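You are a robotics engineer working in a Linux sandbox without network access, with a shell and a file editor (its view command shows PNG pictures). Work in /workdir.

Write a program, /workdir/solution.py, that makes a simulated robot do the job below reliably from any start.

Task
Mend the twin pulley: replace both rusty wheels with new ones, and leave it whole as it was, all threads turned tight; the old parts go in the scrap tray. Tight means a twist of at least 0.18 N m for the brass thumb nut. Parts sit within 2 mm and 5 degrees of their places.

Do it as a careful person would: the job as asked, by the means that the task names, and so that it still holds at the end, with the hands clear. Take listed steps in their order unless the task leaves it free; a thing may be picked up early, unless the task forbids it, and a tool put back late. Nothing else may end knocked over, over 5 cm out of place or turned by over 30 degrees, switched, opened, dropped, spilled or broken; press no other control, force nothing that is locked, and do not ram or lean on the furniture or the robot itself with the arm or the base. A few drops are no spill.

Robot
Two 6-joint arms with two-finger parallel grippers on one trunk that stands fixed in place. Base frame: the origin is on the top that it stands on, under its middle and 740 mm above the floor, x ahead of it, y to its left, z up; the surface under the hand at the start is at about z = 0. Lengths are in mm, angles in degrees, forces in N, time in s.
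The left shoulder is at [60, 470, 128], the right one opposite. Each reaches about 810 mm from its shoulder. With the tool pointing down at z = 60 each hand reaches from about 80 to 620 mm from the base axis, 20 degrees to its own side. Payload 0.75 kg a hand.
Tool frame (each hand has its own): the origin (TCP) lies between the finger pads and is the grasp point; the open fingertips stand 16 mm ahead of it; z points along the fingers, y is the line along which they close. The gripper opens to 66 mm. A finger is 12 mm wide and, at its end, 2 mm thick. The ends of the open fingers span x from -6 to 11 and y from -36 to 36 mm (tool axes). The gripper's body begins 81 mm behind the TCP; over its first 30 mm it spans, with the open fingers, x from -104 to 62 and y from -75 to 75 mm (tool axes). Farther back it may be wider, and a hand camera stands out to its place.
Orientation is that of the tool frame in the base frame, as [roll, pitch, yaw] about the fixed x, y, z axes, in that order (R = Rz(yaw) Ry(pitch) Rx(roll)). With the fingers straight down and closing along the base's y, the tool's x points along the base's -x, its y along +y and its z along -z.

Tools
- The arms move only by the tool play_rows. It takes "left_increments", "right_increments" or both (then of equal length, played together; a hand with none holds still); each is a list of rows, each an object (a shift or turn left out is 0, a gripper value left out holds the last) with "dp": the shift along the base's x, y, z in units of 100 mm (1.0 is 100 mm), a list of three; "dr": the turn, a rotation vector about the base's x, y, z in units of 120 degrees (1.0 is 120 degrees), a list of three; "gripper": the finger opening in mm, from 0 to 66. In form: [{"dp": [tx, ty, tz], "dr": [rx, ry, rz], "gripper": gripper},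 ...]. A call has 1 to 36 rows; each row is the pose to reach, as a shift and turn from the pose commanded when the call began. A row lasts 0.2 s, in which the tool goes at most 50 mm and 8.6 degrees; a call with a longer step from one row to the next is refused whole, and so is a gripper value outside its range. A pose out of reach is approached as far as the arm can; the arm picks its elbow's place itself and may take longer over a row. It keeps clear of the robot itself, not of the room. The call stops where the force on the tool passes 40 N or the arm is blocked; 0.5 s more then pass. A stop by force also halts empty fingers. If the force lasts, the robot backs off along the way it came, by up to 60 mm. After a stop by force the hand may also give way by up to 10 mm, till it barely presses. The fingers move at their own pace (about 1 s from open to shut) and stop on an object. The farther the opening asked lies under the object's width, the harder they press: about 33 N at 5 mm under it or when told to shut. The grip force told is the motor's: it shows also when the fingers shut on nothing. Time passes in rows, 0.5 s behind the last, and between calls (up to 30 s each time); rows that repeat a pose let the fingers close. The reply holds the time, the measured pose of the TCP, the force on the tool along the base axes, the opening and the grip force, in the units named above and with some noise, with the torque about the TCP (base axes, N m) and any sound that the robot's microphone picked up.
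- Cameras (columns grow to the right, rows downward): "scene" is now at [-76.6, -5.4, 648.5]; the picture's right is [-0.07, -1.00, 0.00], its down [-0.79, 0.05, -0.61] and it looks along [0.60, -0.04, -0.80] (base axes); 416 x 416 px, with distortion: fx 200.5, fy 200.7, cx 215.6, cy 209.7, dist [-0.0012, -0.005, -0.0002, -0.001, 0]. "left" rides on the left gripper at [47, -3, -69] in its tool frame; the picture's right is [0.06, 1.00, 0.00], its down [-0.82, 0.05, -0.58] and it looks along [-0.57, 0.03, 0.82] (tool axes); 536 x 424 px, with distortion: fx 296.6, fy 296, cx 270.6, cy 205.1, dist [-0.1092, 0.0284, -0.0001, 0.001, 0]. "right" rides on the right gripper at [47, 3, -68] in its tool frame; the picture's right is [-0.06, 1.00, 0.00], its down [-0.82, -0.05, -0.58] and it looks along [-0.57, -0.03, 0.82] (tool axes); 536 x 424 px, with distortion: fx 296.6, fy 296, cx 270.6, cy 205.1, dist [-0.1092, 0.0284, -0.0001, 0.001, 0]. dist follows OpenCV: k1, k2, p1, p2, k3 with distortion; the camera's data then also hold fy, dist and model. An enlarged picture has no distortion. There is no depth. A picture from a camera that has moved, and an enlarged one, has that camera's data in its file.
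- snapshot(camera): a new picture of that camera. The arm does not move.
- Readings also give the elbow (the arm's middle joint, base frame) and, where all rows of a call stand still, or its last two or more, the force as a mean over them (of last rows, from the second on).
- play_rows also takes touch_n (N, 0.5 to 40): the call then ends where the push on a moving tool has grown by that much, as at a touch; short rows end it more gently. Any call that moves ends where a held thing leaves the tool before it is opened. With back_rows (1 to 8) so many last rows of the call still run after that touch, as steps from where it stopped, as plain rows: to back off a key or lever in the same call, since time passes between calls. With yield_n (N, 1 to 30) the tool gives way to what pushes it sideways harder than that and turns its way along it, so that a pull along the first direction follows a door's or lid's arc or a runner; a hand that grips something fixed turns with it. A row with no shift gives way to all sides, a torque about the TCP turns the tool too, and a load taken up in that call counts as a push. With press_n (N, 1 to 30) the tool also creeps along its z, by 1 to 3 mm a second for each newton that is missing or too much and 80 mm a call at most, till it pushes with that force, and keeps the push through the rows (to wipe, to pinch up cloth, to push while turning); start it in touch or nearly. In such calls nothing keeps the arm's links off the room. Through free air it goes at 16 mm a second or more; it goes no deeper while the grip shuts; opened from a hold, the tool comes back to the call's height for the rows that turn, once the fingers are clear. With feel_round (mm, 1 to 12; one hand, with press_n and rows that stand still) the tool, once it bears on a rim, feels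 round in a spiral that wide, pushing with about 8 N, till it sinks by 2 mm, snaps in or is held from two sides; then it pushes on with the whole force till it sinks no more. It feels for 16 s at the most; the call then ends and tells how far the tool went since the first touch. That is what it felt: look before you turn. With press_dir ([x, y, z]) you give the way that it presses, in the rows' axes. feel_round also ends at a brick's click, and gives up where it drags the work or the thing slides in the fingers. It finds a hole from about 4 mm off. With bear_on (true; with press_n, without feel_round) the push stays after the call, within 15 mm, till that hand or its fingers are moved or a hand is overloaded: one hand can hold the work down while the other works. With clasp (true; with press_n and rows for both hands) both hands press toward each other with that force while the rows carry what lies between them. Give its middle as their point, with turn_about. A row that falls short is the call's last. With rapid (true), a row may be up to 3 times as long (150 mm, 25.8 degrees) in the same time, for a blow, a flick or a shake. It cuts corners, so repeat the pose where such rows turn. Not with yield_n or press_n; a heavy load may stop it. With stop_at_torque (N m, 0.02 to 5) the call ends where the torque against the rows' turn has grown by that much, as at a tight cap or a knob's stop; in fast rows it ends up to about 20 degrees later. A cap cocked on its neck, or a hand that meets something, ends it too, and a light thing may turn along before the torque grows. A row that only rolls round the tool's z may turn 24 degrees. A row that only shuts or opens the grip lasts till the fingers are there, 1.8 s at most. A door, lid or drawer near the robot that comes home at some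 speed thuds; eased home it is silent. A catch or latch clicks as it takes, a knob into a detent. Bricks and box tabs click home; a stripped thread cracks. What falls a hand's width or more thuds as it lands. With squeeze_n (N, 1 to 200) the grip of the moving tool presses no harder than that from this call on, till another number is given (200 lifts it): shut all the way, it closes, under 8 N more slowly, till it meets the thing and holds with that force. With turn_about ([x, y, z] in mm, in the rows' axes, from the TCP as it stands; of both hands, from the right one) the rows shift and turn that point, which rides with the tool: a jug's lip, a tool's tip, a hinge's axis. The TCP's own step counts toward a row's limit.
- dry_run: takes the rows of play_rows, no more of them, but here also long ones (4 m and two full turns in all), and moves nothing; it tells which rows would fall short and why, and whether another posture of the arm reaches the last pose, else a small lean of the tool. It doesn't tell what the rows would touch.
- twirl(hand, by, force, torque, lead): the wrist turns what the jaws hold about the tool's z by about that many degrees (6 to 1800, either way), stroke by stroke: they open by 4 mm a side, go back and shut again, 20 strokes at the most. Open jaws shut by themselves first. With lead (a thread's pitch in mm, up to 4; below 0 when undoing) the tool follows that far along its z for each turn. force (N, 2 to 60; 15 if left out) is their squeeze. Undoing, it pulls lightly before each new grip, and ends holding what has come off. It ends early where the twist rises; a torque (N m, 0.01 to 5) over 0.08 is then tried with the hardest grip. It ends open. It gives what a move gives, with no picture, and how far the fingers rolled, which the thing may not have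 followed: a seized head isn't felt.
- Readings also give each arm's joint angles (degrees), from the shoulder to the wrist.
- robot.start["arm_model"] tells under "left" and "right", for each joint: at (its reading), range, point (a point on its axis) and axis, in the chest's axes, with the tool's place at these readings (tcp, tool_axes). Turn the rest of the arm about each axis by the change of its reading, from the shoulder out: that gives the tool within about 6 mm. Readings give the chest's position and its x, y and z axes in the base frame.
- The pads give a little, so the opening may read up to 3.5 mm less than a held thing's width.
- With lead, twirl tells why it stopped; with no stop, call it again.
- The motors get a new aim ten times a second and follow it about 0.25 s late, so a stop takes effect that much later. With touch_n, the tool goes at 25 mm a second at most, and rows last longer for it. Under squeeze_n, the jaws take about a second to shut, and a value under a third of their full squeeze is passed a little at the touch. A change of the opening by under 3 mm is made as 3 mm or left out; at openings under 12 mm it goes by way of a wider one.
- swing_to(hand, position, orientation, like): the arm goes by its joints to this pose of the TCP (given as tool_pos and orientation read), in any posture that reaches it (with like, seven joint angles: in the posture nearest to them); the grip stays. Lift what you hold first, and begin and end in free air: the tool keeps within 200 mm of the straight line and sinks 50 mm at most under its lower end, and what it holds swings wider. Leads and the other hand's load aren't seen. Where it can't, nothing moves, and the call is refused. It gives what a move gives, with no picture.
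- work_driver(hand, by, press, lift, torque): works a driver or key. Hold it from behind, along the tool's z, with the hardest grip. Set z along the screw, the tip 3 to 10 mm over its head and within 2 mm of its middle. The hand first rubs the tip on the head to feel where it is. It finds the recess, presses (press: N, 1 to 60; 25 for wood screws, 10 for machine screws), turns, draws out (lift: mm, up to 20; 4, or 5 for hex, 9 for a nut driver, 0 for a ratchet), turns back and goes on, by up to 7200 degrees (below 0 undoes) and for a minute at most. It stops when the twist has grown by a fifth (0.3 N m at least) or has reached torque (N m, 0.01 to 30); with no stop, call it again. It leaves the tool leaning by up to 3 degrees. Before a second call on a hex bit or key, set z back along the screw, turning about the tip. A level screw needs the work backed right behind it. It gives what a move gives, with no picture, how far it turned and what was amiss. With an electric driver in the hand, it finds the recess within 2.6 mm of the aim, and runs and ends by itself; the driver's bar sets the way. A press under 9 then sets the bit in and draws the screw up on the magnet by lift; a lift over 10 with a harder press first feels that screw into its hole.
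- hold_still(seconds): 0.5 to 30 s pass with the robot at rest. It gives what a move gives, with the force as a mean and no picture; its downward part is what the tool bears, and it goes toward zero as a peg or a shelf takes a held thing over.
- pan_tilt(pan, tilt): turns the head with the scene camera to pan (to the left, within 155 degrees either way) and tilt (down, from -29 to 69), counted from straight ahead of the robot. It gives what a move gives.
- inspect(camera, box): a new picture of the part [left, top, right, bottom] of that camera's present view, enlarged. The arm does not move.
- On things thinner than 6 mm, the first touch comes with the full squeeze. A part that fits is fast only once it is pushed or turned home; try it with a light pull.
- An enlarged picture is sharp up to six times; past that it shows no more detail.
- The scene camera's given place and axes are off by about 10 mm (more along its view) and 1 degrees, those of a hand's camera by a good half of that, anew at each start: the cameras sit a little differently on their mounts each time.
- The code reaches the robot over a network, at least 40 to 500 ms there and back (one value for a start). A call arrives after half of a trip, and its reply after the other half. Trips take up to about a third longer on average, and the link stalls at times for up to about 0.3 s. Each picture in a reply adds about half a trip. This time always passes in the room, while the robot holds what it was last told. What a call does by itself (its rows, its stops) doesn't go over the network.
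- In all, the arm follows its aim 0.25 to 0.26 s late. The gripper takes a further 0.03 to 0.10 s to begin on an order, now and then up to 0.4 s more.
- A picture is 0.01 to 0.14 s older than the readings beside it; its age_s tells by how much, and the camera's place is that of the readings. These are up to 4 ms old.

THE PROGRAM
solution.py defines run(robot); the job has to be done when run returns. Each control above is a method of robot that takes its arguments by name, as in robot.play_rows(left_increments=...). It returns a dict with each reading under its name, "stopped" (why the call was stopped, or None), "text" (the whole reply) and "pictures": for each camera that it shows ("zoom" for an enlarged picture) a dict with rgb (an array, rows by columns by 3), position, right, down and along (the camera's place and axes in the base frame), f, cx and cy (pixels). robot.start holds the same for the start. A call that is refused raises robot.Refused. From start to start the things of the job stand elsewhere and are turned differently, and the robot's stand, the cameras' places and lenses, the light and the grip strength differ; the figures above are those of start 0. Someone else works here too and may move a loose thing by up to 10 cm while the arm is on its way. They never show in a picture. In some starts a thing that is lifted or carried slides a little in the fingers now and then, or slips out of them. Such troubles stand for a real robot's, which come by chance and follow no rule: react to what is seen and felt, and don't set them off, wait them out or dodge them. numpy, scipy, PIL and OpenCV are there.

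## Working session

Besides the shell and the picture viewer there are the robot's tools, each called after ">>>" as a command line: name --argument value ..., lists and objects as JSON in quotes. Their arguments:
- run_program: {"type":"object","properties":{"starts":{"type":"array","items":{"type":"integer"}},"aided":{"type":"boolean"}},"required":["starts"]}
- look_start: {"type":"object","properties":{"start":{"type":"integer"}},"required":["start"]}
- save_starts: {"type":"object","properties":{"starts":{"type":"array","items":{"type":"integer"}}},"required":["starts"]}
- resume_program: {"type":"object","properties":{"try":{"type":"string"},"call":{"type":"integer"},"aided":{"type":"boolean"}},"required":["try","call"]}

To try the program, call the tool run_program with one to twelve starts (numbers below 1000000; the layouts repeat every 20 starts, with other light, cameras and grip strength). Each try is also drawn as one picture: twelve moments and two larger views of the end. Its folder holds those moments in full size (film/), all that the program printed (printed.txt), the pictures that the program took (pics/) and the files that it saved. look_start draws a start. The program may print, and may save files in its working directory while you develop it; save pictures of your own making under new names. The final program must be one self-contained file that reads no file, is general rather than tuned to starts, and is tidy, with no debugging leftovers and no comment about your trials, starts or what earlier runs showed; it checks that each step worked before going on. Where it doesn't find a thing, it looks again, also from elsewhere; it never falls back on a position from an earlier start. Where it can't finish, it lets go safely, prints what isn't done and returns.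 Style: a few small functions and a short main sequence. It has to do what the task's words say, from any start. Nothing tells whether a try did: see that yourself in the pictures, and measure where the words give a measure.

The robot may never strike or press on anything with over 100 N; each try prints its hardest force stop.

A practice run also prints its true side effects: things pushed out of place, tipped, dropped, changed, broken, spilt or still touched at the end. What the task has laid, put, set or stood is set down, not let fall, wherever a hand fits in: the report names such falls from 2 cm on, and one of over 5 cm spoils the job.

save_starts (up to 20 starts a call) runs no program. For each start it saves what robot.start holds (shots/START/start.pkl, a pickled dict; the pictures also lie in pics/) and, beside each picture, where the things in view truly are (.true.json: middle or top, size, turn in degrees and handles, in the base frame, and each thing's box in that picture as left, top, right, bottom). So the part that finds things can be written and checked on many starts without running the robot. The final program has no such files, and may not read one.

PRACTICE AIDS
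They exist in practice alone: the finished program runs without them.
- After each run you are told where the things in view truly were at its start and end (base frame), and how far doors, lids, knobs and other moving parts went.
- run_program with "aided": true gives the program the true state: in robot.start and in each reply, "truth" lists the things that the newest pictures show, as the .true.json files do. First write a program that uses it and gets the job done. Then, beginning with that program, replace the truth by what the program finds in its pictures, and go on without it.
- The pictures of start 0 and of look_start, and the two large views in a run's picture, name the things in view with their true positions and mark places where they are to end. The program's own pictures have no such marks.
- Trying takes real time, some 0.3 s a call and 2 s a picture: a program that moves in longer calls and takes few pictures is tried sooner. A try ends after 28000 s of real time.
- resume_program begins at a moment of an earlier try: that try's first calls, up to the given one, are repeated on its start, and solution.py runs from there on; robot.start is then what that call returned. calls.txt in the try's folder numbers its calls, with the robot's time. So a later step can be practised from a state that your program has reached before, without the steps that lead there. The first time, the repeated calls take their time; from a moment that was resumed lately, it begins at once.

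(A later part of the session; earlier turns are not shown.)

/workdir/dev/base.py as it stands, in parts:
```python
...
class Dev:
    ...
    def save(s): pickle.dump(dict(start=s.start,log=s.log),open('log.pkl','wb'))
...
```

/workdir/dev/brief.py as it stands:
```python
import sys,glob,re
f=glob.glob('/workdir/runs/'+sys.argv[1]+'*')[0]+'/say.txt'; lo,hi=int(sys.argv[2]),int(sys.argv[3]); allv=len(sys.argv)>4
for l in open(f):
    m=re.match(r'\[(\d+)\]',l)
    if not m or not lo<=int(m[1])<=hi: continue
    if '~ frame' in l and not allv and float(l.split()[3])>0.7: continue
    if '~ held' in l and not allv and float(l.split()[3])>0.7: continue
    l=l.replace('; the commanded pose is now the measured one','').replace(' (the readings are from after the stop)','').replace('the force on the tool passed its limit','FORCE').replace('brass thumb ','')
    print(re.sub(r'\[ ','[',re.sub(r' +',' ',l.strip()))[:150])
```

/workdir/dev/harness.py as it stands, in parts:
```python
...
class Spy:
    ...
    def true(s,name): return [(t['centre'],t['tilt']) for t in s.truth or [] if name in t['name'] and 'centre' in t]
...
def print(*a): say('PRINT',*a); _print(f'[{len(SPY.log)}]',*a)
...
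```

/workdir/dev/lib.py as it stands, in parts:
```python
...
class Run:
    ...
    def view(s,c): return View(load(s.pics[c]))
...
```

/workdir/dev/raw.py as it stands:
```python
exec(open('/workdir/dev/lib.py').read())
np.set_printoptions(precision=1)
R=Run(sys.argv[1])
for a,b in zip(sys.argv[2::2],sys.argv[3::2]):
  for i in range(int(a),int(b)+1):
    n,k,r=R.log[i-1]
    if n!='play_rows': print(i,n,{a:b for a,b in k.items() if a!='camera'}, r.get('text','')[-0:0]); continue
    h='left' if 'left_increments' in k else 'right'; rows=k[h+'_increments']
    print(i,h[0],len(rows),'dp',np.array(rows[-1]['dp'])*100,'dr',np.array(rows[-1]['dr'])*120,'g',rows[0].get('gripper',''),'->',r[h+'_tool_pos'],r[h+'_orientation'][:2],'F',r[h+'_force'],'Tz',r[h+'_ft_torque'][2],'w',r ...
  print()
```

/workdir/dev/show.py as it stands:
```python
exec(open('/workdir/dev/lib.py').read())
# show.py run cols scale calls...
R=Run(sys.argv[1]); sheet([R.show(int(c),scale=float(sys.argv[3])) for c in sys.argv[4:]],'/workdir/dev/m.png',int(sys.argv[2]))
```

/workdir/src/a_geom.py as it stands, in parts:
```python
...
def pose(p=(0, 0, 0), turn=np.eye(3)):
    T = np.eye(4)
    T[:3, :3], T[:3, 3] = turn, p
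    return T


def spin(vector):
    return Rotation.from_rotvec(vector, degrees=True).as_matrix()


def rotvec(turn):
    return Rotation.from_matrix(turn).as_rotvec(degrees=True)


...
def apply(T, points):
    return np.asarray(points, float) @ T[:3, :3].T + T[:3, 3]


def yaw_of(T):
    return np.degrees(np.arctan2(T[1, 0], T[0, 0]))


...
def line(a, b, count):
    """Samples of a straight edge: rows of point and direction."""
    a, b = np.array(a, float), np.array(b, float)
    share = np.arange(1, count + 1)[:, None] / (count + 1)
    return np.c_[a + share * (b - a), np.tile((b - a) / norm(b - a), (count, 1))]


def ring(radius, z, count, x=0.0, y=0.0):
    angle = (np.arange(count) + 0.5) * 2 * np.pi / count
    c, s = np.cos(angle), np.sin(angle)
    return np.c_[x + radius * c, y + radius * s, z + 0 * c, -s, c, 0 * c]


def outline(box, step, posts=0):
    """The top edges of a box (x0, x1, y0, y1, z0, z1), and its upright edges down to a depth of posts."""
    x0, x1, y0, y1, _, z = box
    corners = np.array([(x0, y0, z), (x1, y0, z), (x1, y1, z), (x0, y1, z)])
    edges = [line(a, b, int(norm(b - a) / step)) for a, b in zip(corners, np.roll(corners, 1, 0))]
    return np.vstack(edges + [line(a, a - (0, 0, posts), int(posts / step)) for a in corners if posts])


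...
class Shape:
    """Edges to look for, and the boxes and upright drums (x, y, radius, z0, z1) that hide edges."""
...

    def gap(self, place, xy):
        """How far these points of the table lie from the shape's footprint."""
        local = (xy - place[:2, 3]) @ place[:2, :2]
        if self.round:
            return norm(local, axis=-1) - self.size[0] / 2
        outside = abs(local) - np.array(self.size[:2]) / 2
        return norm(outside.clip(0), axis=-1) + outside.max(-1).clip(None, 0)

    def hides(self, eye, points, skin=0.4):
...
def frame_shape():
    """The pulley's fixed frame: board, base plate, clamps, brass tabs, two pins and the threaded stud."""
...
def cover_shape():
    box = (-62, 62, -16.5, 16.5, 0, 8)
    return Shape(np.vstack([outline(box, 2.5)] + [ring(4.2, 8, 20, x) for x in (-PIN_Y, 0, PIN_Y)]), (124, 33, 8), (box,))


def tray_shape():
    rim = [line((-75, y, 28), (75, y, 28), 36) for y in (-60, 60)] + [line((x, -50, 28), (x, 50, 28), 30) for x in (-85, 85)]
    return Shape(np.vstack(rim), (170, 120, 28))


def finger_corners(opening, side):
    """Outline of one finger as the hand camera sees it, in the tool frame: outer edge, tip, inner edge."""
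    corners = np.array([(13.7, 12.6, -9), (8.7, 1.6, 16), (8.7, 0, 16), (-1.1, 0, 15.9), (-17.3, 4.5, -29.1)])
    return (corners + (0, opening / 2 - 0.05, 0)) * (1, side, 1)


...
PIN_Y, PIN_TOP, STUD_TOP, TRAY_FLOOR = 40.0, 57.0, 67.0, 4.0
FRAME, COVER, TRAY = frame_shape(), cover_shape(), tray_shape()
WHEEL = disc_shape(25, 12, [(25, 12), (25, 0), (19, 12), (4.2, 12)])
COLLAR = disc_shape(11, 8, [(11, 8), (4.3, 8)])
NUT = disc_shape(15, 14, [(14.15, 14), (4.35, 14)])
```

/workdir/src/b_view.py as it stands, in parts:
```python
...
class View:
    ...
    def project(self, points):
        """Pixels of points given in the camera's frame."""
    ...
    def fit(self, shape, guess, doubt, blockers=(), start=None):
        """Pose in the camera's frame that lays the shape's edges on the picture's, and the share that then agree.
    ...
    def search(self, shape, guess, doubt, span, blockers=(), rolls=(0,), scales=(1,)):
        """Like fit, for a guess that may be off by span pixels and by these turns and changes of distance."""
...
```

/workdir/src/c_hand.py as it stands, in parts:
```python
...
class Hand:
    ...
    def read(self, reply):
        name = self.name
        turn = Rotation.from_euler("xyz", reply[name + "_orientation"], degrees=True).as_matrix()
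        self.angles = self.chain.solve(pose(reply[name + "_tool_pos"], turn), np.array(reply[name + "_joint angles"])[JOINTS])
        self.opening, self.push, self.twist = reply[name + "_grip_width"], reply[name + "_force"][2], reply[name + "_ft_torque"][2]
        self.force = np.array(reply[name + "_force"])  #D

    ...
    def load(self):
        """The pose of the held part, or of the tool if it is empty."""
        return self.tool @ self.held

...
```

View /workdir/runs/015_start110/film.png

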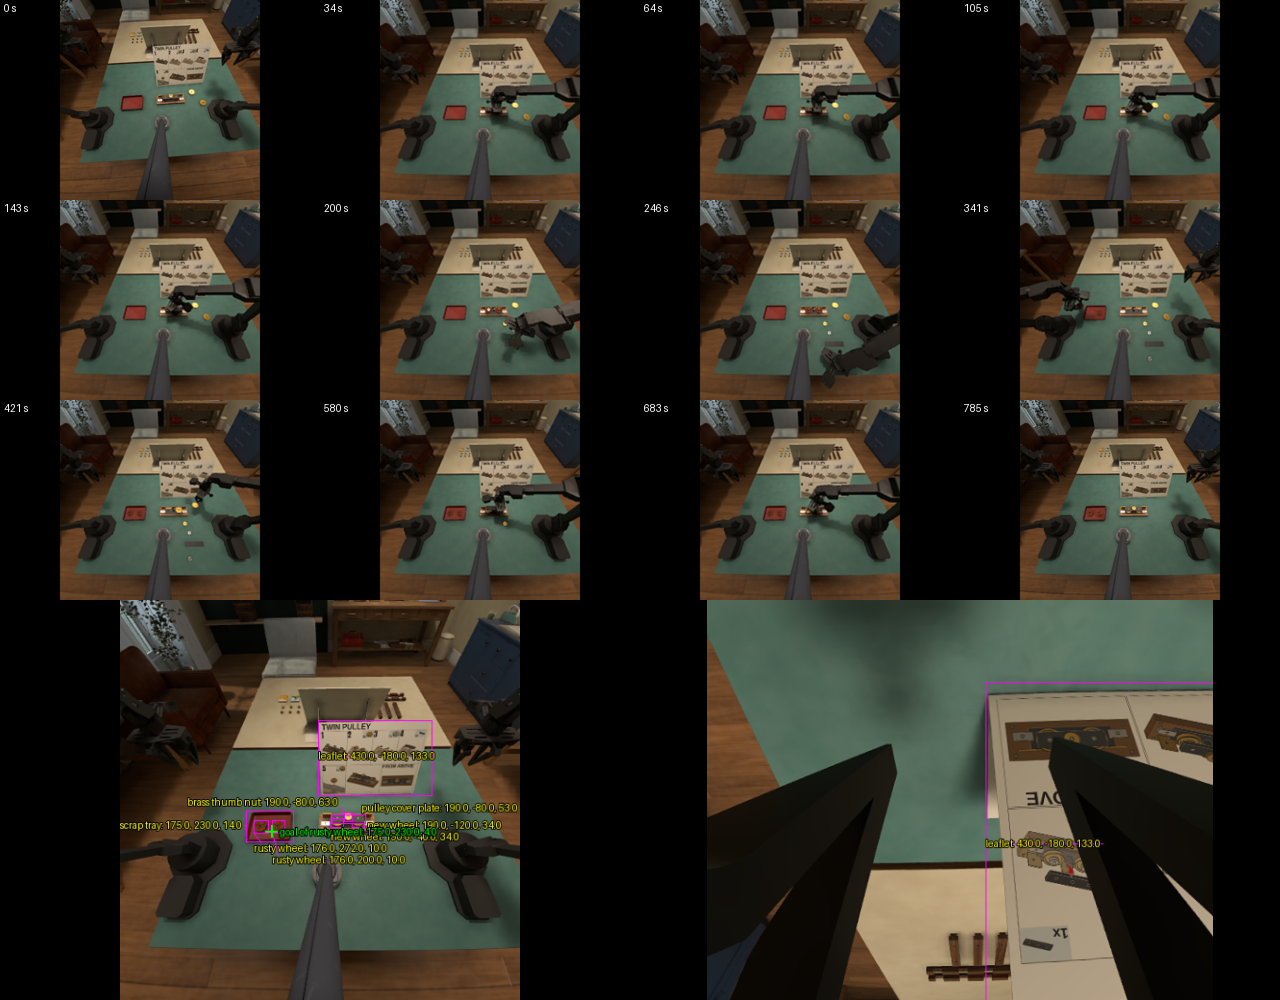

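```bash
cd /workdir && python3 - <<'E'
exec(open('dev/lib.py').read())
for run in ('100','101','106','110'):
    R=Run('015_start'+run)
    for i,(n,k,r) in enumerate(R.log):
        ks=[a for a in r if 'reach' in a]
        if ks or r.get('stopped'): print(run,i+1,[(a[:5],r[a]) for a in ks],(r.get('stopped') or '')[:90])
    if run=='101':
        for c in range(44,56):
            n,k,r=R.log[c-1]; print('   ',c,n,r.get('left_joint angles'),r.get('left_tool_pos'))
R=Run('015_start110'); print(R.start['arm_model']['right']['range']); print(R.log[191][2]['text'])
E
python3 dev/brief.py 015_start101 36 56 all; python3 dev/raw.py 015_start101 44 55
```

```text
100 447 [] stopped in row 8 (right hand): the held thing left the tool; the commanded pose is now the
101 53 [] stopped in row 16 (left hand): the force on the tool passed its limit at 57 N (the reading
101 222 [] stopped in row 11 (left hand): the held thing left the tool; the commanded pose is now the
101 296 [] stopped in row 9 (left hand): the held thing left the tool; the commanded pose is now the 
101 343 [] stopped in row 4 (left hand): the force on the tool passed its limit at 42 N (the readings
    44 snapshot None None
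    45 play_rows [61.9, 30.4, 0.0, 74.2, 2.9, 73.2, -157.4] [287.4, 23.7, 81.3]
    46 snapshot None None
    47 play_rows [61.8, 30.9, 0.0, 74.7, 2.9, 72.8, -157.6] [288.0, 24.9, 74.6]
    48 play_rows [61.7, 31.0, 0.0, 74.7, 2.9, 72.7, -157.6] [288.1, 24.8, 73.6]
    49 play_rows [61.7, 31.0, 0.0, 74.7, 2.9, 72.7, -157.6] [288.1, 24.8, 73.6]
    50 play_rows [61.8, 31.0, 0.0, 74.8, 3.0, 72.2, -157.5] [288.2, 23.7, 73.8]
    51 play_rows [61.7, 31.0, 0.0, 74.8, 2.9, 72.2, 161.8] [289.1, 23.9, 73.9]
    52 play_rows [61.7, 31.0, 0.0, 74.8, 3.0, 72.3, 162.0] [288.6, 24.1, 73.6]
    53 play_rows [64.6, 28.5, 0.0, 78.5, 5.5, 74.7, -5.7] [247.6, 31.4, 76.3]
    54 play_rows [64.6, 28.2, 0.0, 74.2, 5.4, 80.2, -4.5] [248.4, 29.6, 101.7]
    55 play_rows [62.1, 29.2, 0.0, 70.8, 1.8, 77.3, 65.2] [290.2, 22.0, 109.8]
106 2 [('right', 'row 2 (row 2: joint 5 at its end (1 is at the shoulder); short by 7.0 mm and 0.0 degrees)')] 
106 220 [] stopped in row 2 (left hand): the force on the tool passed its limit at 42 N (the readings
110 169 [('right', "row 7 (row 7: the arm would meet the robot's body; short by 11.0 mm and 2.0 degrees)")] stopped in row 7 (right hand): the held thing left the tool; the commanded pose is now the
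110 183 [('right', "row 7 (row 7: the arm would meet the robot's body; short by 28.0 mm and 15.0 degrees)")] 
110 192 [('right', "row 5 (row 5: the arm would meet the robot's body; short by 20.0 mm and 3.0 degrees)")] 
110 213 [('right', "row 6 (row 6: the arm would meet the robot's body; short by 4.0 mm and 0.0 degrees)")] 
110 214 [('right', "row 2 (row 2: the arm would meet the robot's body; short by 5.0 mm and 0.0 degrees)")] 
110 215 [('right', "row 2 (row 2: the arm would meet the robot's body; short by 5.0 mm and 1.0 degrees)")] 
110 216 [('right', "row 2 (row 2: the arm would meet the robot's body; short by 5.0 mm and 1.0 degrees)")] 
110 217 [('right', "row 2 (row 2: the arm would meet the robot's body; short by 5.0 mm and 1.0 degrees)")] 
110 218 [('right', "row 2 (row 2: the arm would meet the robot's body; short by 5.0 mm and 1.0 degrees)")] 
110 219 [('right', "row 2 (row 2: the arm would meet the robot's body; short by 5.0 mm and 1.0 degrees)")] 
110 223 [('right', 'row 13 (row 13: joint 5 at its end (1 is at the shoulder); short by 22.0 mm and 3.0 degrees)')] 
110 236 [('right', 'row 1 (row 1: joint 5 at its end (1 is at the shoulder); short by 5.0 mm and 1.0 degrees)')] 
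110 279 [('right', 'row 9 (row 9: joint 1 at its end (1 is at the shoulder); short by 16.0 mm and 3.0 degrees)')] 
110 287 [('right', 'row 3 (row 3: joint 1 at its end (1 is at the shoulder); short by 17.0 mm and 2.0 degrees)')] 
110 292 [('right', 'row 4 (row 4: joint 5 at its end (1 is at the shoulder); short by 25.0 mm and 2.0 degrees)')] 
110 293 [('right', 'row 1 (row 1: joint 5 at its end (1 is at the shoulder); short by 6.0 mm and 1.0 degrees)')] 
110 295 [('right', "row 8 (row 8: the arm can't take that pose from this posture; short by 10.0 mm and 1.0 degrees)")] stopped in row 8 (right hand): the force on the tool passed its limit at 46 N (the reading
110 400 [('right', "row 5 (row 5: the arm would meet the robot's body; short by 12.0 mm and 2.0 degrees)")] 
110 408 [] stopped in row 5 (right hand): the force on the tool passed its limit at 40 N (the reading
110 430 [] stopped in row 6 (right hand): the held thing left the tool; the commanded pose is now the
[[-175.0, 175.0], [-104.0, 70.0], [0.0, 0.0], [2.0, 178.0], [-175.0, 175.0], [-105.0, 126.0], [-175.0, 175.0]]
t: 251.2
left_tool_pos: [269.5, 437.4, 269.0]
left_orientation: [-179.3, 1.2, -177.0]
left_force: [-0.1, -0.5, 0.7]
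left_ft_torque: [0.02, 0.0, 0.01]
left_grip_width: 65.9
left_gripper_force: 0.1
left_joint angles: [8.4, -28.1, 0.0, 108.9, 0.4, 97.9, 11.4]
left_elbow: [-27.9, 483.0, 421.0]
right_tool_pos: [-27.5, -120.4, 127.4]
right_orientation: [179.6, 2.8, -57.1]
right_force: [-0.3, -2.1, 0.2]
right_ft_torque: [0.03, -0.04, -0.02]
right_grip_width: 65.7
right_gripper_force: 0.0
right_joint angles: [103.3, 1.7, 0.0, 107.6, 1.4, 68.2, -20.1]
right_elbow: [44.1, -403.0, 425.8]
right hand out of reach, approached as far as the arm can: row 5 (row 5: the arm would meet the robot's body; short by 20.0 mm and 3.0 degrees)
right joints allow a turn about the tool's z of: [0.0, -150.0]
chest position: [0.0, 0.1, 128.0]
chest axes: [[1.0, 0.0, 0.0], [0.0, 1.0, 0.0], [0.0, 0.0, 1.0]]
head pan, tilt: [0.0, 58.0]
[36] ~ frame 0.96 [-0.1 -0.1 -0.2] [-0. 0. 0.]
[36] line [0.1 1.5] 8.21 0.52
[38] ~ frame 0.91 [1.8 -1.6 -2.3] [-1.3 -0.8 -0.6]
[38] line [-0.9 0. ] 6.68 2.80
[40] ~ frame 0.76 [1. -1. -1.9] [-1.3 -0.5 -0.6]
[40] line [0.2 0.2] 10.14 2.29
[42] ~ frame 0.78 [-8.7 7.5 5.9] [2.9 1.4 1.1]
[42] line [2.1 -9.5] 5.45 4.11
[44] ~ frame 0.77 [7.9 -7.1 -4.7] [-2.4 -1.2 -0.8]
[44] line [-0.9 7.5] 10.55 2.87
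[46] ~ frame 0.67 [0.6 0.2 -2.2] [-0.6 -0.1 -0.3]
[46] line [1.1 0.4] 9.78 1.55
[48] felt 2.07 [-2.1 1. 9.2]
[50] take nut 28.40 [-0.3 -0.8 21.2] [-0.7 -2.4 6.4]
[53] stopped stopped in row 16 (left hand): FORCE at 57 N
[53] PRINT the left arm was stopped in row 16 (left hand): FORCE at 57 N
[56] ~ frame 0.93 [5.3 -4.6 3.2] [-0.8 -2.7 -1.3]
44 snapshot {} 
45 l 2 dp [ 0.5 12.5  5.6] dr [-2.9 -1.1  0.1] g  -> [287.4, 23.7, 81.3] [176.6, -0.8] F [1.7, -4.1, 0.4] Tz 0.01 w 46.9 
46 snapshot {} 
47 l 2 dp [ -0.8   1.4 -17.6] dr [1.8 1.  0. ] g  -> [288.0, 24.9, 74.6] [176.8, -0.3] F [-0.5, 1.8, 0.1] Tz -0.02 w 46.9 
48 l 2 dp [-0.2  0.4 -4.3] dr [ 0.4  0.2 -0. ] g  -> [288.1, 24.8, 73.6] [176.8, -0.3] F [-2.1, 1.0, 9.2] Tz 0.14 w 47.1 
49 l 2 dp [ 0.5 -0.9  2.4] dr [-0.4 -0.2  0. ] g  -> [288.1, 24.8, 73.6] [176.8, -0.3] F [-0.9, 1.2, 6.4] Tz 0.09 w 46.9 
50 l 1 dp [0. 0. 0.] dr [0. 0. 0.] g 0.0 -> [288.2, 23.7, 73.8] [176.6, -0.7] F [-0.7, -2.4, 6.4] Tz -0.01 w 28.4 
51 l 15 dp [ 0.  0. -0.] dr [ -0.9  -2.7 -39.9] g  -> [289.1, 23.9, 73.9] [178.0, -2.8] F [-0.7, -1.1, 4.8] Tz -0.05 w 28.2 
52 l 1 dp [0. 0. 0.] dr [0. 0. 0.] g 47.0 -> [288.6, 24.1, 73.6] [177.9, -2.7] F [-0.6, 1.4, 1.0] Tz 0.0 w 47.3 
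53 l 26 dp [-1.3 -1.6 18. ] dr [-2.4  1.9 39.6] g 47.0 -> [247.6, 31.4, 76.3] [-174.6, -1.3] F [-1.2, 1.5, 1.7] Tz 0.01 w 47.3 stopped in row 16 (left hand): the force
54 l 7 dp [ 1.1 -2.  40.1] dr [-1.  -0.5  0. ] g  -> [248.4, 29.6, 101.7] [-174.5, -2.1] F [0.5, 0.6, -2.0] Tz 0.01 w 47.3 
55 l 7 dp [42.7 -5.8 -4.3] dr [ 1.3  0.1 72. ] g 47.0 -> [290.2, 22.0, 109.8] [-176.7, -0.4] F [-1.0, 0.2, -0.4] Tz 0.0 w 47.3 
```

```bash
cd /workdir && python3 dev/show.py 015_start101 2 1.3 36 40 42 46
```

```text
(no output)
```

View /workdir/dev/m.png

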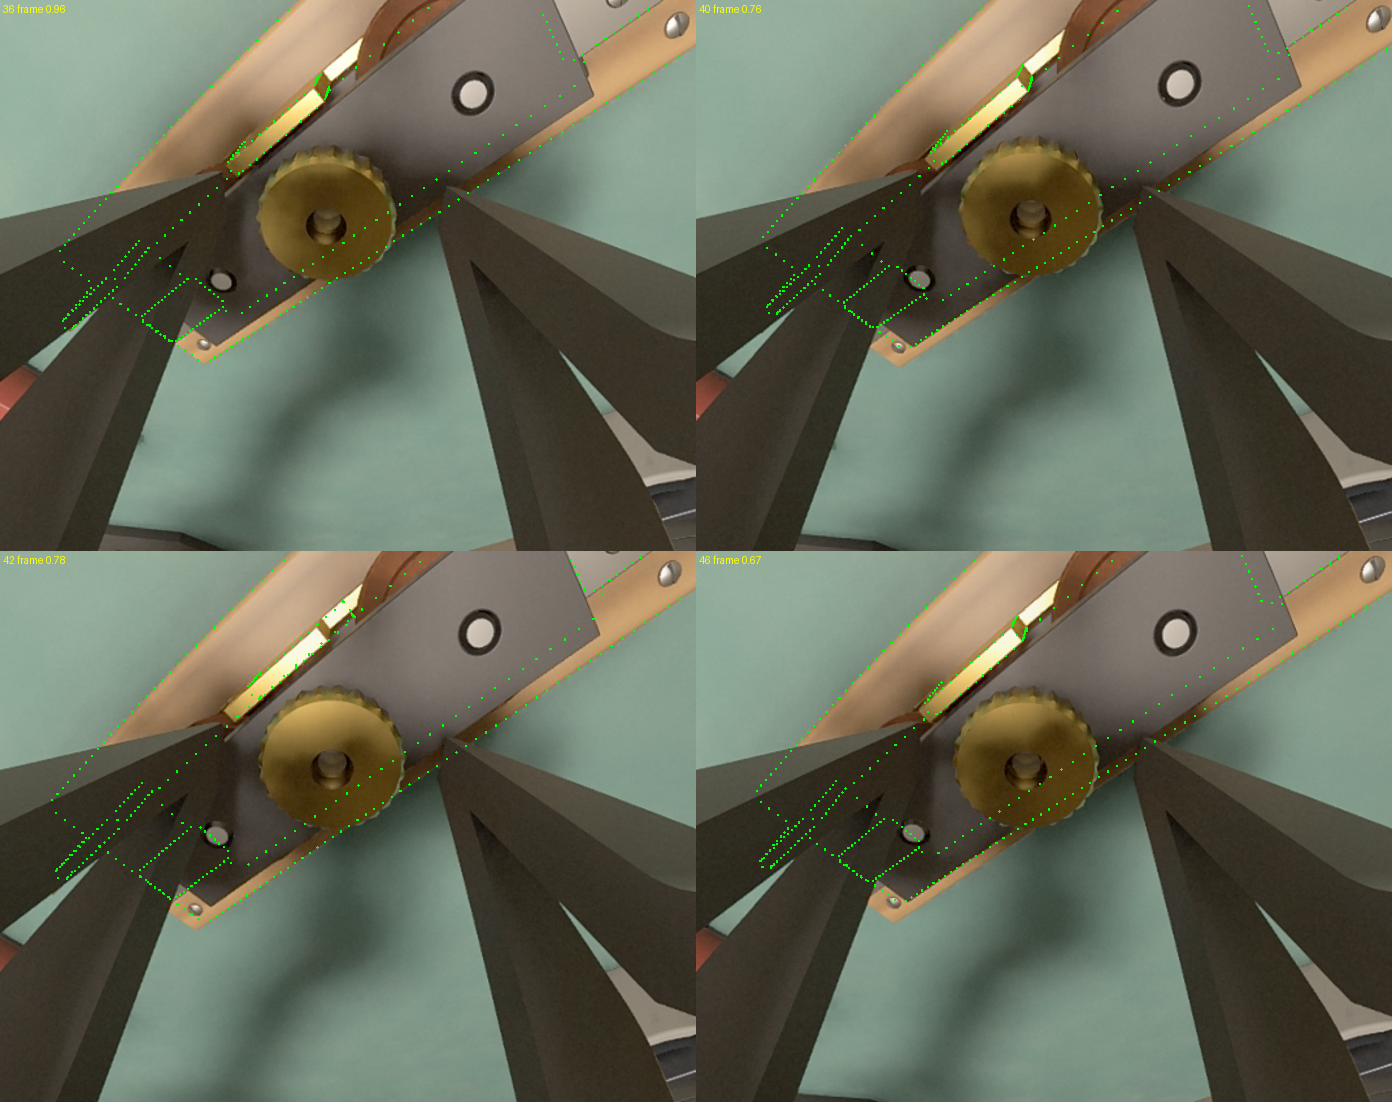

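```bash
cd /workdir && for r in 100 101 110; do echo == $r; tail -c 1500 runs/015_start$r/printed.txt; done; head -3 runs/015_start110/calls.txt; python3 - <<'E'
exec(open('dev/lib.py').read())
np.set_printoptions(precision=0)
for run,c in (('100',447),('101',222),('101',296),('110',169),('110',430)):
    R=Run('015_start'+run); n,k,r=R.log[c-1]; h='left' if 'left_increments' in k else 'right'
    rows=np.array([x['dp'] for x in k[h+'_increments']])*100; p=R.log[c-2][2]
    j=c-2
    while h+'_tool_pos' not in R.log[j][2]: j-=1
    p=R.log[j][2]
    print(run,c,r['stopped'][:20],len(rows),'steps',norm(np.diff(np.vstack([[0,0,0],rows]),axis=0),axis=1),'from',p[h+'_tool_pos'],'to',r[h+'_tool_pos'],'grip',p[h+'_gripper_force'],p[h+'_grip_width'],r['t'],r.get('heard'))
    t0=[ (i+1,e[2]['t']) for i,e in enumerate(R.log[:c]) if e[0]=='play_rows' and h+'_increments' in e[1] and e[1][h+'_increments'][0].get('gripper')==0][-1]; print('   gripped at',t0)
E
```

```text
== 100
[251] there is no room in the tray for the rusty wheel
[274] there is no clear spot for the rusty wheel
[297] there is no clear spot for the rusty wheel
[448] the cover plate slipped in the right hand
[454] the cover plate is no longer under the hand
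[459] the cover plate is no longer under the hand
[464] the cover plate is no longer under the hand
[469] the cover plate is no longer under the hand
[661] the brass thumb nut is tightened with 0.34 N m
== 101
[53] the left arm was stopped in row 16 (left hand): the force on the tool passed its limit at 57 N (the readings are from after the stop); the commanded pose is now the measured one
[223] the rusty wheel slipped in the left hand
[251] there is no room in the tray for the rusty wheel
[295] there is no room in the tray for the rusty wheel
[297] the rusty wheel slipped in the left hand
[343] the left arm was stopped in row 4 (left hand): the force on the tool passed its limit at 42 N (the readings are from after the stop); the commanded pose is now the measured one
[367] there is no clear spot for the rusty wheel
[391] there is no clear spot for the rusty wheel
[415] there is no clear spot for the rusty wheel
[438] there is no clear spot for the rusty wheel
[462] there is no clear spot for the rusty wheel
[462] GAVE UP repeated tries did not help
== 110
[170] the steel collar slipped in the right hand
[197] the right camera does not make out the pulley
[295] the right arm was stopped in row 8 (right hand): the force on the tool passed its limit at 46 N (the readings are from after the stop); the commanded pose is now the measured one
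[405] the right camera does not make out the pulley
[408] the right arm was stopped in row 5 (right hand): the force on the tool passed its limit at 40 N (the readings are from after the stop); the commanded pose is now the measured one
[431] the steel collar slipped in the right hand
[641] the brass thumb nut is tightened with 0.40 N m
1 1.0 s play_rows
2 2.0 s play_rows
3 3.8 s play_rows
100 447 stopped in row 8 (ri 12 steps [ 7. 17. 26. 32. 37. 39. 39. 36. 32. 25. 17.  6.] from [327.5, -412.8, 107.1] to [302.6, -196.0, 108.2] grip 30.1 32.8 543.2 None
   gripped at (445, 539.2)
101 222 stopped in row 11 (l 16 steps [10. 13. 22. 27. 32. 36. 38. 39. 39. 38. 36. 32. 27. 21. 13.  5.] from [290.2, -20.9, 110.5] to [295.3, 274.6, 140.5] grip 28.8 49.5 271.7 thud
   gripped at (220, 265.9)
101 296 stopped in row 9 (le 13 steps [11. 16. 24. 31. 36. 38. 39. 38. 35. 30. 24. 15.  6.] from [282.6, 363.1, 104.2] to [70.4, 235.0, 107.9] grip 28.7 49.1 358.5 None
   gripped at (277, 333.9)
110 169 stopped in row 7 (ri 13 steps [12. 16. 24. 31. 35. 38. 39. 38. 35. 30. 25. 16.  6.] from [189.1, -39.9, 110.8] to [34.8, -98.7, 114.6] grip 33.1 20.8 221.6 thud
   gripped at (167, 216.9)
110 430 stopped in row 6 (ri 9 steps [11. 20. 29. 34. 36. 34. 29. 20.  7.] from [242.1, -251.7, 112.8] to [206.4, -132.6, 109.8] grip 32.5 20.6 531.4 None
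   gripped at (428, 528.0)
```

```bash
cd /workdir && python3 - <<'E'
exec(open('dev/lib.py').read())
np.set_printoptions(precision=0)
for run,c,name in (('100',447,'cover'),('101',222,'rusty'),('101',296,'rusty'),('110',169,'collar'),('110',430,'collar')):
    R=Run('015_start'+run)
    print(run,c,[ (t['name'],t.get('centre')) for t in R.start['truth'] if 'nut' in t['name'] or 'tray' in t['name']])
    seen=set()
    for i in range(c,c+12):
        n,k,r=R.log[i-1]
        s=str([(t['centre'],t['tilt'],t['yaw']) for t in r.get('truth',[]) if name in t['name'] and 'centre' in t])
        if s not in seen: print('   ',i,n,s); seen.add(s)
R=Run('015_start100'); print(R.start['truth'])
E
python3 dev/brief.py 015_start100 445 480 all
```

```text
100 447 [('brass thumb nut', [290.0, -80.0, 64.0]), ('scrap tray', None), ('scrap tray', [280.0, 230.0, 14.0])]
    447 play_rows [([311.0, -247.0, 15.0], 10, -84.0)]
101 222 [('brass thumb nut', [290.0, 20.0, 64.0]), ('scrap tray', None), ('scrap tray', [280.0, 330.0, 14.0])]
    222 play_rows [([290.0, 60.0, 34.0], 0, -90.0), ([296.0, 201.0, 6.0], 0, -100.0)]
    233 play_rows [([290.0, 60.0, 34.0], 0, -90.0), ([295.0, 201.0, 6.0], 0, -100.0)]
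101 296 [('brass thumb nut', [290.0, 20.0, 64.0]), ('scrap tray', None), ('scrap tray', [280.0, 330.0, 14.0])]
    296 play_rows [([290.0, 60.0, 34.0], 0, -90.0), ([136.0, 272.0, 6.0], 0, -171.0)]
110 169 [('brass thumb nut', [190.0, -80.0, 64.0]), ('scrap tray', None), ('scrap tray', [180.0, 230.0, 14.0])]
    169 play_rows [([108.0, -71.0, 4.0], 0, -115.0)]
    172 snapshot [([108.0, -71.0, 4.0], 0, -115.0), ([25.0, -186.0, 4.0], 0, -32.0)]
110 430 [('brass thumb nut', [190.0, -80.0, 64.0]), ('scrap tray', None), ('scrap tray', [180.0, 230.0, 14.0])]
    430 play_rows [([256.0, -247.0, 4.0], 0, -169.0), ([190.0, -120.0, 44.0], 0, -98.0)]
[{'name': 'new wheel', 'centre': [276.0, -268.0, 6.0], 'size': [50.0, 50.0, 12.0], 'yaw': -166.0, 'tilt': 0, 'foot_top_z': [0.0, 12.0]}, {'name': 'new wheel', 'centre': [141.0, -208.0, 6.0], 'size': [50.0, 50.0, 12.0], 'yaw': -126.0, 'tilt': 0, 'foot_top_z': [0.0, 12.0]}, {'name': 'pulley cover plate', 'centre': [290.0, -80.0, 53.0], 'size': [124.0, 33.0, 8.0], 'yaw': -90.0, 'tilt': 0, 'foot_top_z': [49.0, 57.0]}, {'name': 'brass thumb nut', 'centre': [290.0, -80.0, 64.0], 'size': [30.0, 30.0, 14.0], 'yaw': -90.0, 'tilt': 0, 'foot_top_z': [57.0, 71.0]}, {'name': 'rusty wheel', 'centre': [290.0, -40.0, 34.0], 'size': [50.0, 50.0, 12.0], 'yaw': -90.0, 'tilt': 0, 'foot_top_z': [28.0, 40.0]}, {'name': 'rusty wheel', 'centre': [290.0, -120.0, 34.0], 'size': [50.0, 50.0, 12.0], 'yaw': -90.0, 'tilt': 0, 'foot_top_z': [28.0, 40.0]}, {'name': 'scrap tray', 'top': [280.0, 230.0, 4.0], 'size': [160.0, 110.0], 'yaw': -90.0}, {'name': 'leaflet', 'centre': [529.0, -85.0, 133.0], 'size': [420.0, 193.0, 265.0], 'yaw': -88.0, 'tilt': 0, 'foot_top_z': [0.0, 265.0]}, {'name': 'scrap tray', 'centre': [280.0, 230.0, 14.0], 'size': [170.0, 120.0, 28.0], 'yaw':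 -90.0, 'tilt': 0, 'foot_top_z': [0.0, 28.0]}]
[445] take cover plate 32.80 [-24.9 -2.5 17.7] [0.9 -0.1 1.8]
[447] stopped stopped in row 8 (right hand): the held thing left the tool
[448] PRINT the cover plate slipped in the right hand
[452] ~ spot cover plate 0.63 [2.1 1.4 4.8] [0. -1. 2.4]
[454] ~ spot cover plate 0.50 [0.3 -0.4 6.3] [0. 0.2 0.8]
[454] PRINT the cover plate is no longer under the hand
[457] ~ spot cover plate 0.63 [-0.3 0.7 0.5] [-0. -0.1 0. ]
[459] ~ spot cover plate 0.54 [0.7 -1. 5.7] [0. -0. 0.6]
[459] PRINT the cover plate is no longer under the hand
[462] ~ spot cover plate 0.65 [0.5 -0.5 -0.8] [-0. -0.3 0. ]
[464] ~ spot cover plate 0.46 [1.2 -0.5 5.2] [0. -0.4 0.6]
[464] PRINT the cover plate is no longer under the hand
[467] ~ spot cover plate 0.64 [-0.3 0.1 0.4] [-0. -0.1 -0. ]
[469] ~ spot cover plate 0.53 [1.9 -0.5 3.7] [-0.2 -1.2 0.5]
[469] PRINT the cover plate is no longer under the hand
[472] ~ spot cover plate 0.65 [-0.4 -0.4 6.1] [0. -0.9 -0.6]
[474] ~ spot cover plate 0.57 [3.1 0. 1.2] [-0.1 -1.1 1.1]
[475] line [1.7 0.7] 8.38 0.27
[479] take cover plate 32.80 [-24.6 -2.7 17.5] [1.1 0.5 2.3]
```

```bash
cd /workdir && python3 - <<'E'
import pickle,json,glob,numpy as np
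from PIL import Image, ImageDraw
W=Image.new('RGB',(5*330,4*230),'white')
for s in range(20):
    T=json.load(open(glob.glob(f'shots/{s}/**/*scene*.true.json',recursive=True)[0]))
    T=T if isinstance(T,list) else T.get('things',T)
    im=Image.new('RGB',(330,230),(200,230,220)); d=ImageDraw.Draw(im)
    P=lambda x,y:(165-y/4.2,185-x/4.2)
    def circ(x,y,r,**k): u,v=P(x,y); d.ellipse([u-r/4.2,v-r/4.2,u+r/4.2,v+r/4.2],**k)
    def rect(c,sz,yaw,**k):
        a=np.radians(yaw);R=np.array([[np.cos(a),-np.sin(a)],[np.sin(a),np.cos(a)]])
        d.polygon([P(*(np.array(c[:2])+R@np.array([i*sz[0]/2,j*sz[1]/2]))) for i,j in((1,1),(1,-1),(-1,-1),(-1,1))],**k)
    for y in(-470,470): circ(60,y,60,fill='gray'); circ(60,y,565,outline='blue')
    circ(0,0,35,fill='black'); out=[]
    for t in T:
        if 'centre' not in t: continue
        c=t['centre']
        if t['name']=='new wheel': circ(c[0],c[1],25,fill='orange'); out.append(c[:2])
        if 'nut' in t['name']: rect(c,(80,230),0,fill='brown'); pc=c[:2]
        if 'tray' in t['name']: rect(c,t['size'],t['yaw'],fill='red')
        if 'leaflet' in t['name']: rect(c,t['size'],t['yaw'],outline='black'); lf=(c,t['yaw'])
    d.text((2,2),str(s),fill='black'); d.rectangle([0,0,329,229],outline='black'); W.paste(im,((s%5)*330,(s//5)*230)); print(s,pc,out,lf)
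W.save('dev/m.png')
E
```

```text
0 [290.0, -80.0] [[276.0, -268.0], [141.0, -208.0]] ([529.0, -85.0, 133.0], -88.0)
1 [290.0, 20.0] [[301.0, -316.0], [221.0, -216.0]] ([569.0, -46.0, 133.0], -91.0)
2 [240.0, -30.0] [[295.0, -340.0], [226.0, -261.0]] ([515.0, -62.0, 133.0], -74.0)
3 [240.0, -80.0] [[137.0, -105.0], [261.0, -276.0]] ([502.0, -30.0, 133.0], -95.0)
4 [340.0, -30.0] [[405.0, -347.0], [141.0, -304.0]] ([592.0, -55.0, 133.0], -107.0)
5 [290.0, 20.0] [[189.0, -32.0], [295.0, -272.0]] ([541.0, 55.0, 133.0], -83.0)
6 [340.0, 70.0] [[363.0, -149.0], [154.0, 27.0]] ([535.0, -43.0, 133.0], -89.0)
7 [290.0, 20.0] [[260.0, -345.0], [252.0, -155.0]] ([484.0, 54.0, 133.0], -90.0)
8 [240.0, -80.0] [[127.0, -79.0], [205.0, -298.0]] ([531.0, -79.0, 133.0], -102.0)
9 [340.0, -30.0] [[328.0, -219.0], [260.0, -307.0]] ([601.0, -37.0, 133.0], -100.0)
10 [190.0, -80.0] [[142.0, -340.0], [247.0, -269.0]] ([430.0, -180.0, 133.0], -89.0)
11 [240.0, -80.0] [[303.0, -362.0], [302.0, -506.0]] ([442.0, 49.0, 133.0], -92.0)
12 [340.0, 20.0] [[101.0, -112.0], [273.0, -162.0]] ([601.0, 4.0, 133.0], -87.0)
13 [240.0, -30.0] [[273.0, -211.0], [102.0, -84.0]] ([492.0, -27.0, 133.0], -101.0)
14 [290.0, -30.0] [[427.0, -78.0], [357.0, -310.0]] ([600.0, 42.0, 133.0], -84.0)
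15 [290.0, 20.0] [[185.0, -152.0], [152.0, 28.0]] ([543.0, -63.0, 133.0], -88.0)
16 [140.0, -80.0] [[237.0, -496.0], [127.0, -296.0]] ([374.0, -108.0, 133.0], -89.0)
17 [240.0, -30.0] [[329.0, -7.0], [310.0, -233.0]] ([501.0, -109.0, 133.0], -95.0)
18 [290.0, 20.0] [[142.0, -44.0], [223.0, -271.0]] ([505.0, -70.0, 133.0], -107.0)
19 [190.0, -80.0] [[158.0, -272.0], [-7.0, -232.0]] ([444.0, -127.0, 133.0], -92.0)
```

View /workdir/dev/m.png

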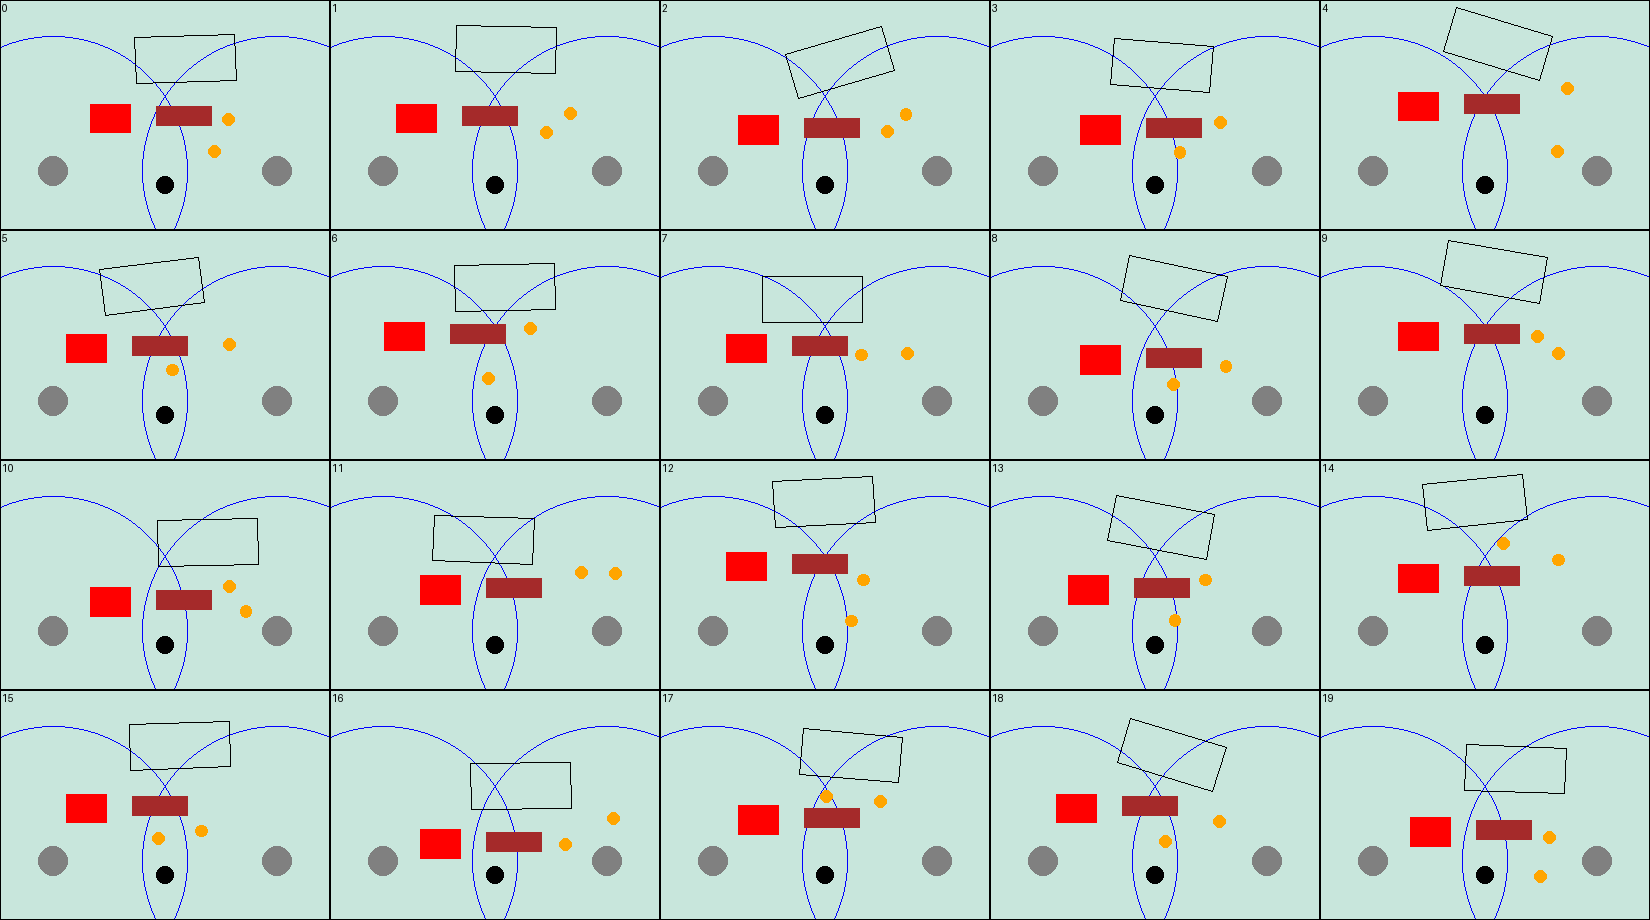

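```bash
cd /workdir && cp -r src dev/src_015 && python3 - <<'E'
import re
def sub(f,a,b):
    s=open(f).read(); assert s.count(a)==1,(f,a,s.count(a)); open(f,'w').write(s.replace(a,b))
f='src/a_geom.py'
sub(f,'''    def gap(self, place, xy):
        """How far these points of the table lie from the shape's footprint."""
        local = (xy - place[:2, 3]) @ place[:2, :2]
        if self.round:
            return norm(local, axis=-1) - self.size[0] / 2
        outside = abs(local) - np.array(self.size[:2]) / 2
        return norm(outside.clip(0), axis=-1) + outside.max(-1).clip(None, 0)
''','''    def gap(self, place, xy, level=0.0):
        """How far these points lie, seen from above, from all of the shape that stands higher than level."""
        local, level = (xy - place[:2, 3]) @ spin([0, 0, yaw_of(place)])[:2, :2], level - place[2, 3]
        outside = [np.maximum(box[0:4:2] - local, local - box[1:4:2]) for box in self.boxes if box[5] > level]
        gaps = [norm(way.clip(0), axis=-1) + way.max(-1).clip(None, 0) for way in outside]
        gaps += [norm(local - (x, y), axis=-1) - radius for x, y, radius, _, top in self.drums if top > level]
        return np.min(gaps + [np.full(xy.shape[:-1], 1000.0)], axis=0)
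''')
sub(f,'''def tray_shape():
    rim = [line((-75, y, 28), (75, y, 28), 36) for y in (-60, 60)] + [line((x, -50, 28), (x, 50, 28), 30) for x in (-85, 85)]
    return Shape(np.vstack(rim), (170, 120, 28))
''','''def covered_frame_shape():
    box = (-16.5, 16.5, -62, 62, 49, 57)
    edges = [FRAME.edges, outline(box, 3), outline(box[:5] + (49,), 5)] + [ring(4.2, 57, 20, 0, y) for y in (-PIN_Y, PIN_Y)]
    return Shape(np.vstack(edges), FRAME.size, (*FRAME.boxes, box), FRAME.drums)


def tray_shape():
    rim = [line((-75, y, 28), (75, y, 28), 36) for y in (-60, 60)] + [line((x, -50, 28), (x, 50, 28), 30) for x in (-85, 85)]
    walls = [(-85, 85, y, y + 5, 0, 28) for y in (-60, 55)] + [(x, x + 5, -60, 60, 0, 28) for x in (-85, 80)]
    return Shape(np.vstack(rim), (170, 120, 28), ((-85, 85, -60, 60, 0, TRAY_FLOOR), *walls))
''')
sub(f,'''FRAME, COVER, TRAY = frame_shape(), cover_shape(), tray_shape()
''','''FRAME, COVER, TRAY = frame_shape(), cover_shape(), tray_shape()
COVERED_FRAME = covered_frame_shape()
''')
E
cat > dev/t3.py <<'E'
exec(open('/workdir/dev/lib.py').read())
np.set_printoptions(precision=1)
# refit the frame with and without the cover on nut pictures
for run,lo,hi in (('101',20,60),('100',20,60),('106',20,50),('110',590,641)):
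    R=Run('015_start'+run)
    for n in R.notes:
        if n['what']!='frame' or not lo<=n['call']<=hi: continue
        c=n['call']; v=R.view(c); name=R.log[c-1][1]['camera']
        j=c-1
        while name+'_grip_width' not in R.log[j][2]: j-=1
        op=R.log[j][2][name+'_grip_width']
        T0=n['T']@inv(inv(n['new'])@n['new'])  # fitted
        guess=inv(n['old'])@n['new']@n['T']
        mount=None
        # blind mask from nominal mount
        m=pose((47,-3 if name=='left' else 3,-69),np.array([[0.06,1,0],[-0.82,0.05,-0.58],[-0.57,0.03,0.82]] if name=='left' else [[-0.06,1,0],[-0.82,-0.05,-0.58],[-0.57,-0.03,0.82]]).T)
        for side in (-1,1):
            px=v.project(apply(inv(m),finger_corners(op,side))); px[[0,4]]+=4*(px[[0,4]]-px[[1,3]]); cv2.fillConvexPoly(v.blind,cv2.convexHull(px.astype(np.int32)),1)
        v.blind=cv2.dilate(v.blind,np.ones((19,19),np.uint8))
        bl=[(NUT,guess@pose((0,0,60)))]+[(WHEEL,guess@pose((0,y,28))) for y in(-40,40)]
        T,a=v.search(COVERED_FRAME,guess,(8,8,8,2.5,2.5,2.5),80,bl,rolls=(-4,0,4),scales=(.94,1,1.06))
        if a<.85: T,a=v.fit(COVERED_FRAME,T,(8,8,8,2.5,2.5,2.5),bl)
        d=T0@inv(T); d2=inv(T)@T0
        print(run,c,'old %.2f new %.2f'%(n['agree'],a),apply(d2,(0,0,64))-(0,0,64),rotvec(d2[:3,:3]))
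E
python3 dev/t3.py
```

```text
101 20 old 0.85 new 0.88 [ 0.3 -0.2 -0.5] [0.2 0.3 0. ]
101 30 old 0.90 new 0.82 [-0.1 -0.   0. ] [ 0.  -0.1 -0. ]
101 32 old 0.96 new 0.83 [ 0.2  0.1 -0.2] [ 0.3  0.3 -0.1]
101 34 old 0.97 new 0.86 [ 0.2  0.1 -0.2] [ 0.2  0.3 -0.1]
101 36 old 0.96 new 0.86 [ 0.2 -0.1 -0.2] [ 0.2  0.3 -0.1]
101 38 old 0.91 new 0.85 [-0.   0.8 -1.5] [-1.6 -0.2 -0.1]
101 40 old 0.76 new 0.83 [-0.2  1.1 -3.7] [-2.6 -0.6 -0.3]
101 42 old 0.78 new 0.78 [ 0.3 -7.1 -0.6] [ 0.5  0.5 -0.2]
101 44 old 0.77 new 0.83 [-0.2  1.  -2.7] [-2.3 -0.5 -0.1]
101 46 old 0.67 new 0.78 [-0.3  1.  -4.5] [-2.6 -0.8 -0.3]
101 56 old 0.93 new 0.88 [-0.3 -0.1  0. ] [ 0.  -0.4  0. ]
101 58 old 0.89 new 0.76 [ 0.1 -0.5  0.9] [ 1.7  0.4 -0.1]
101 60 old 0.96 new 0.84 [-0.   0.2  0.1] [ 0.1 -0.  -0. ]
100 20 old 0.84 new 0.88 [ 0.3 -0.3 -0.6] [0.3 0.3 0.1]
100 30 old 0.82 new 0.83 [-0.1 -0.1  0. ] [ 0.1 -0.1  0. ]
100 32 old 0.97 new 0.89 [ 0.  -0.2 -0.1] [ 0.1  0.1 -0. ]
100 34 old 0.95 new 0.88 [ 0.  -0.1 -0. ] [ 0.1  0.  -0. ]
100 36 old 0.96 new 0.86 [ 0.  -0.1  0. ] [ 0.1 -0.  -0. ]
100 43 old 0.97 new 0.87 [ 0.1 -0.4 -0.1] [ 0.1  0.1 -0.1]
100 45 old 0.95 new 0.85 [ 0.1 -0.2 -0.1] [ 0.1  0.1 -0.1]
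100 52 old 0.97 new 0.88 [ 0.  -0.1 -0. ] [ 0.1  0.1 -0. ]
100 54 old 0.93 new 0.86 [ 0.  -0.1  0. ] [ 0.1 -0.  -0. ]
106 20 old 0.75 new 0.82 [ 0.4  0.1 -0.1] [-0.   0.4 -0. ]
106 30 old 0.93 new 0.81 [-0. -0.  0.] [ 0. -0. -0.]
106 32 old 0.94 new 0.85 [0.  0.  0.1] [0. 0. 0.]
106 34 old 0.91 new 0.85 [ 0.  -0.   0.1] [-0.   0.   0.1]
106 42 old 0.93 new 0.84 [0.  0.1 0.1] [0.  0.  0.1]
106 44 old 0.92 new 0.84 [0.  0.1 0. ] [-0.  0.  0.]
110 607 old 0.91 new 0.83 [-0.  -0.1  0.1] [ 0.1 -0.1 -0. ]
110 609 old 1.00 new 0.92 [-0.   0.   0.1] [ 0.1 -0.  -0. ]
110 611 old 0.97 new 0.89 [-0.   0.   0.1] [ 0.1 -0.  -0. ]
```

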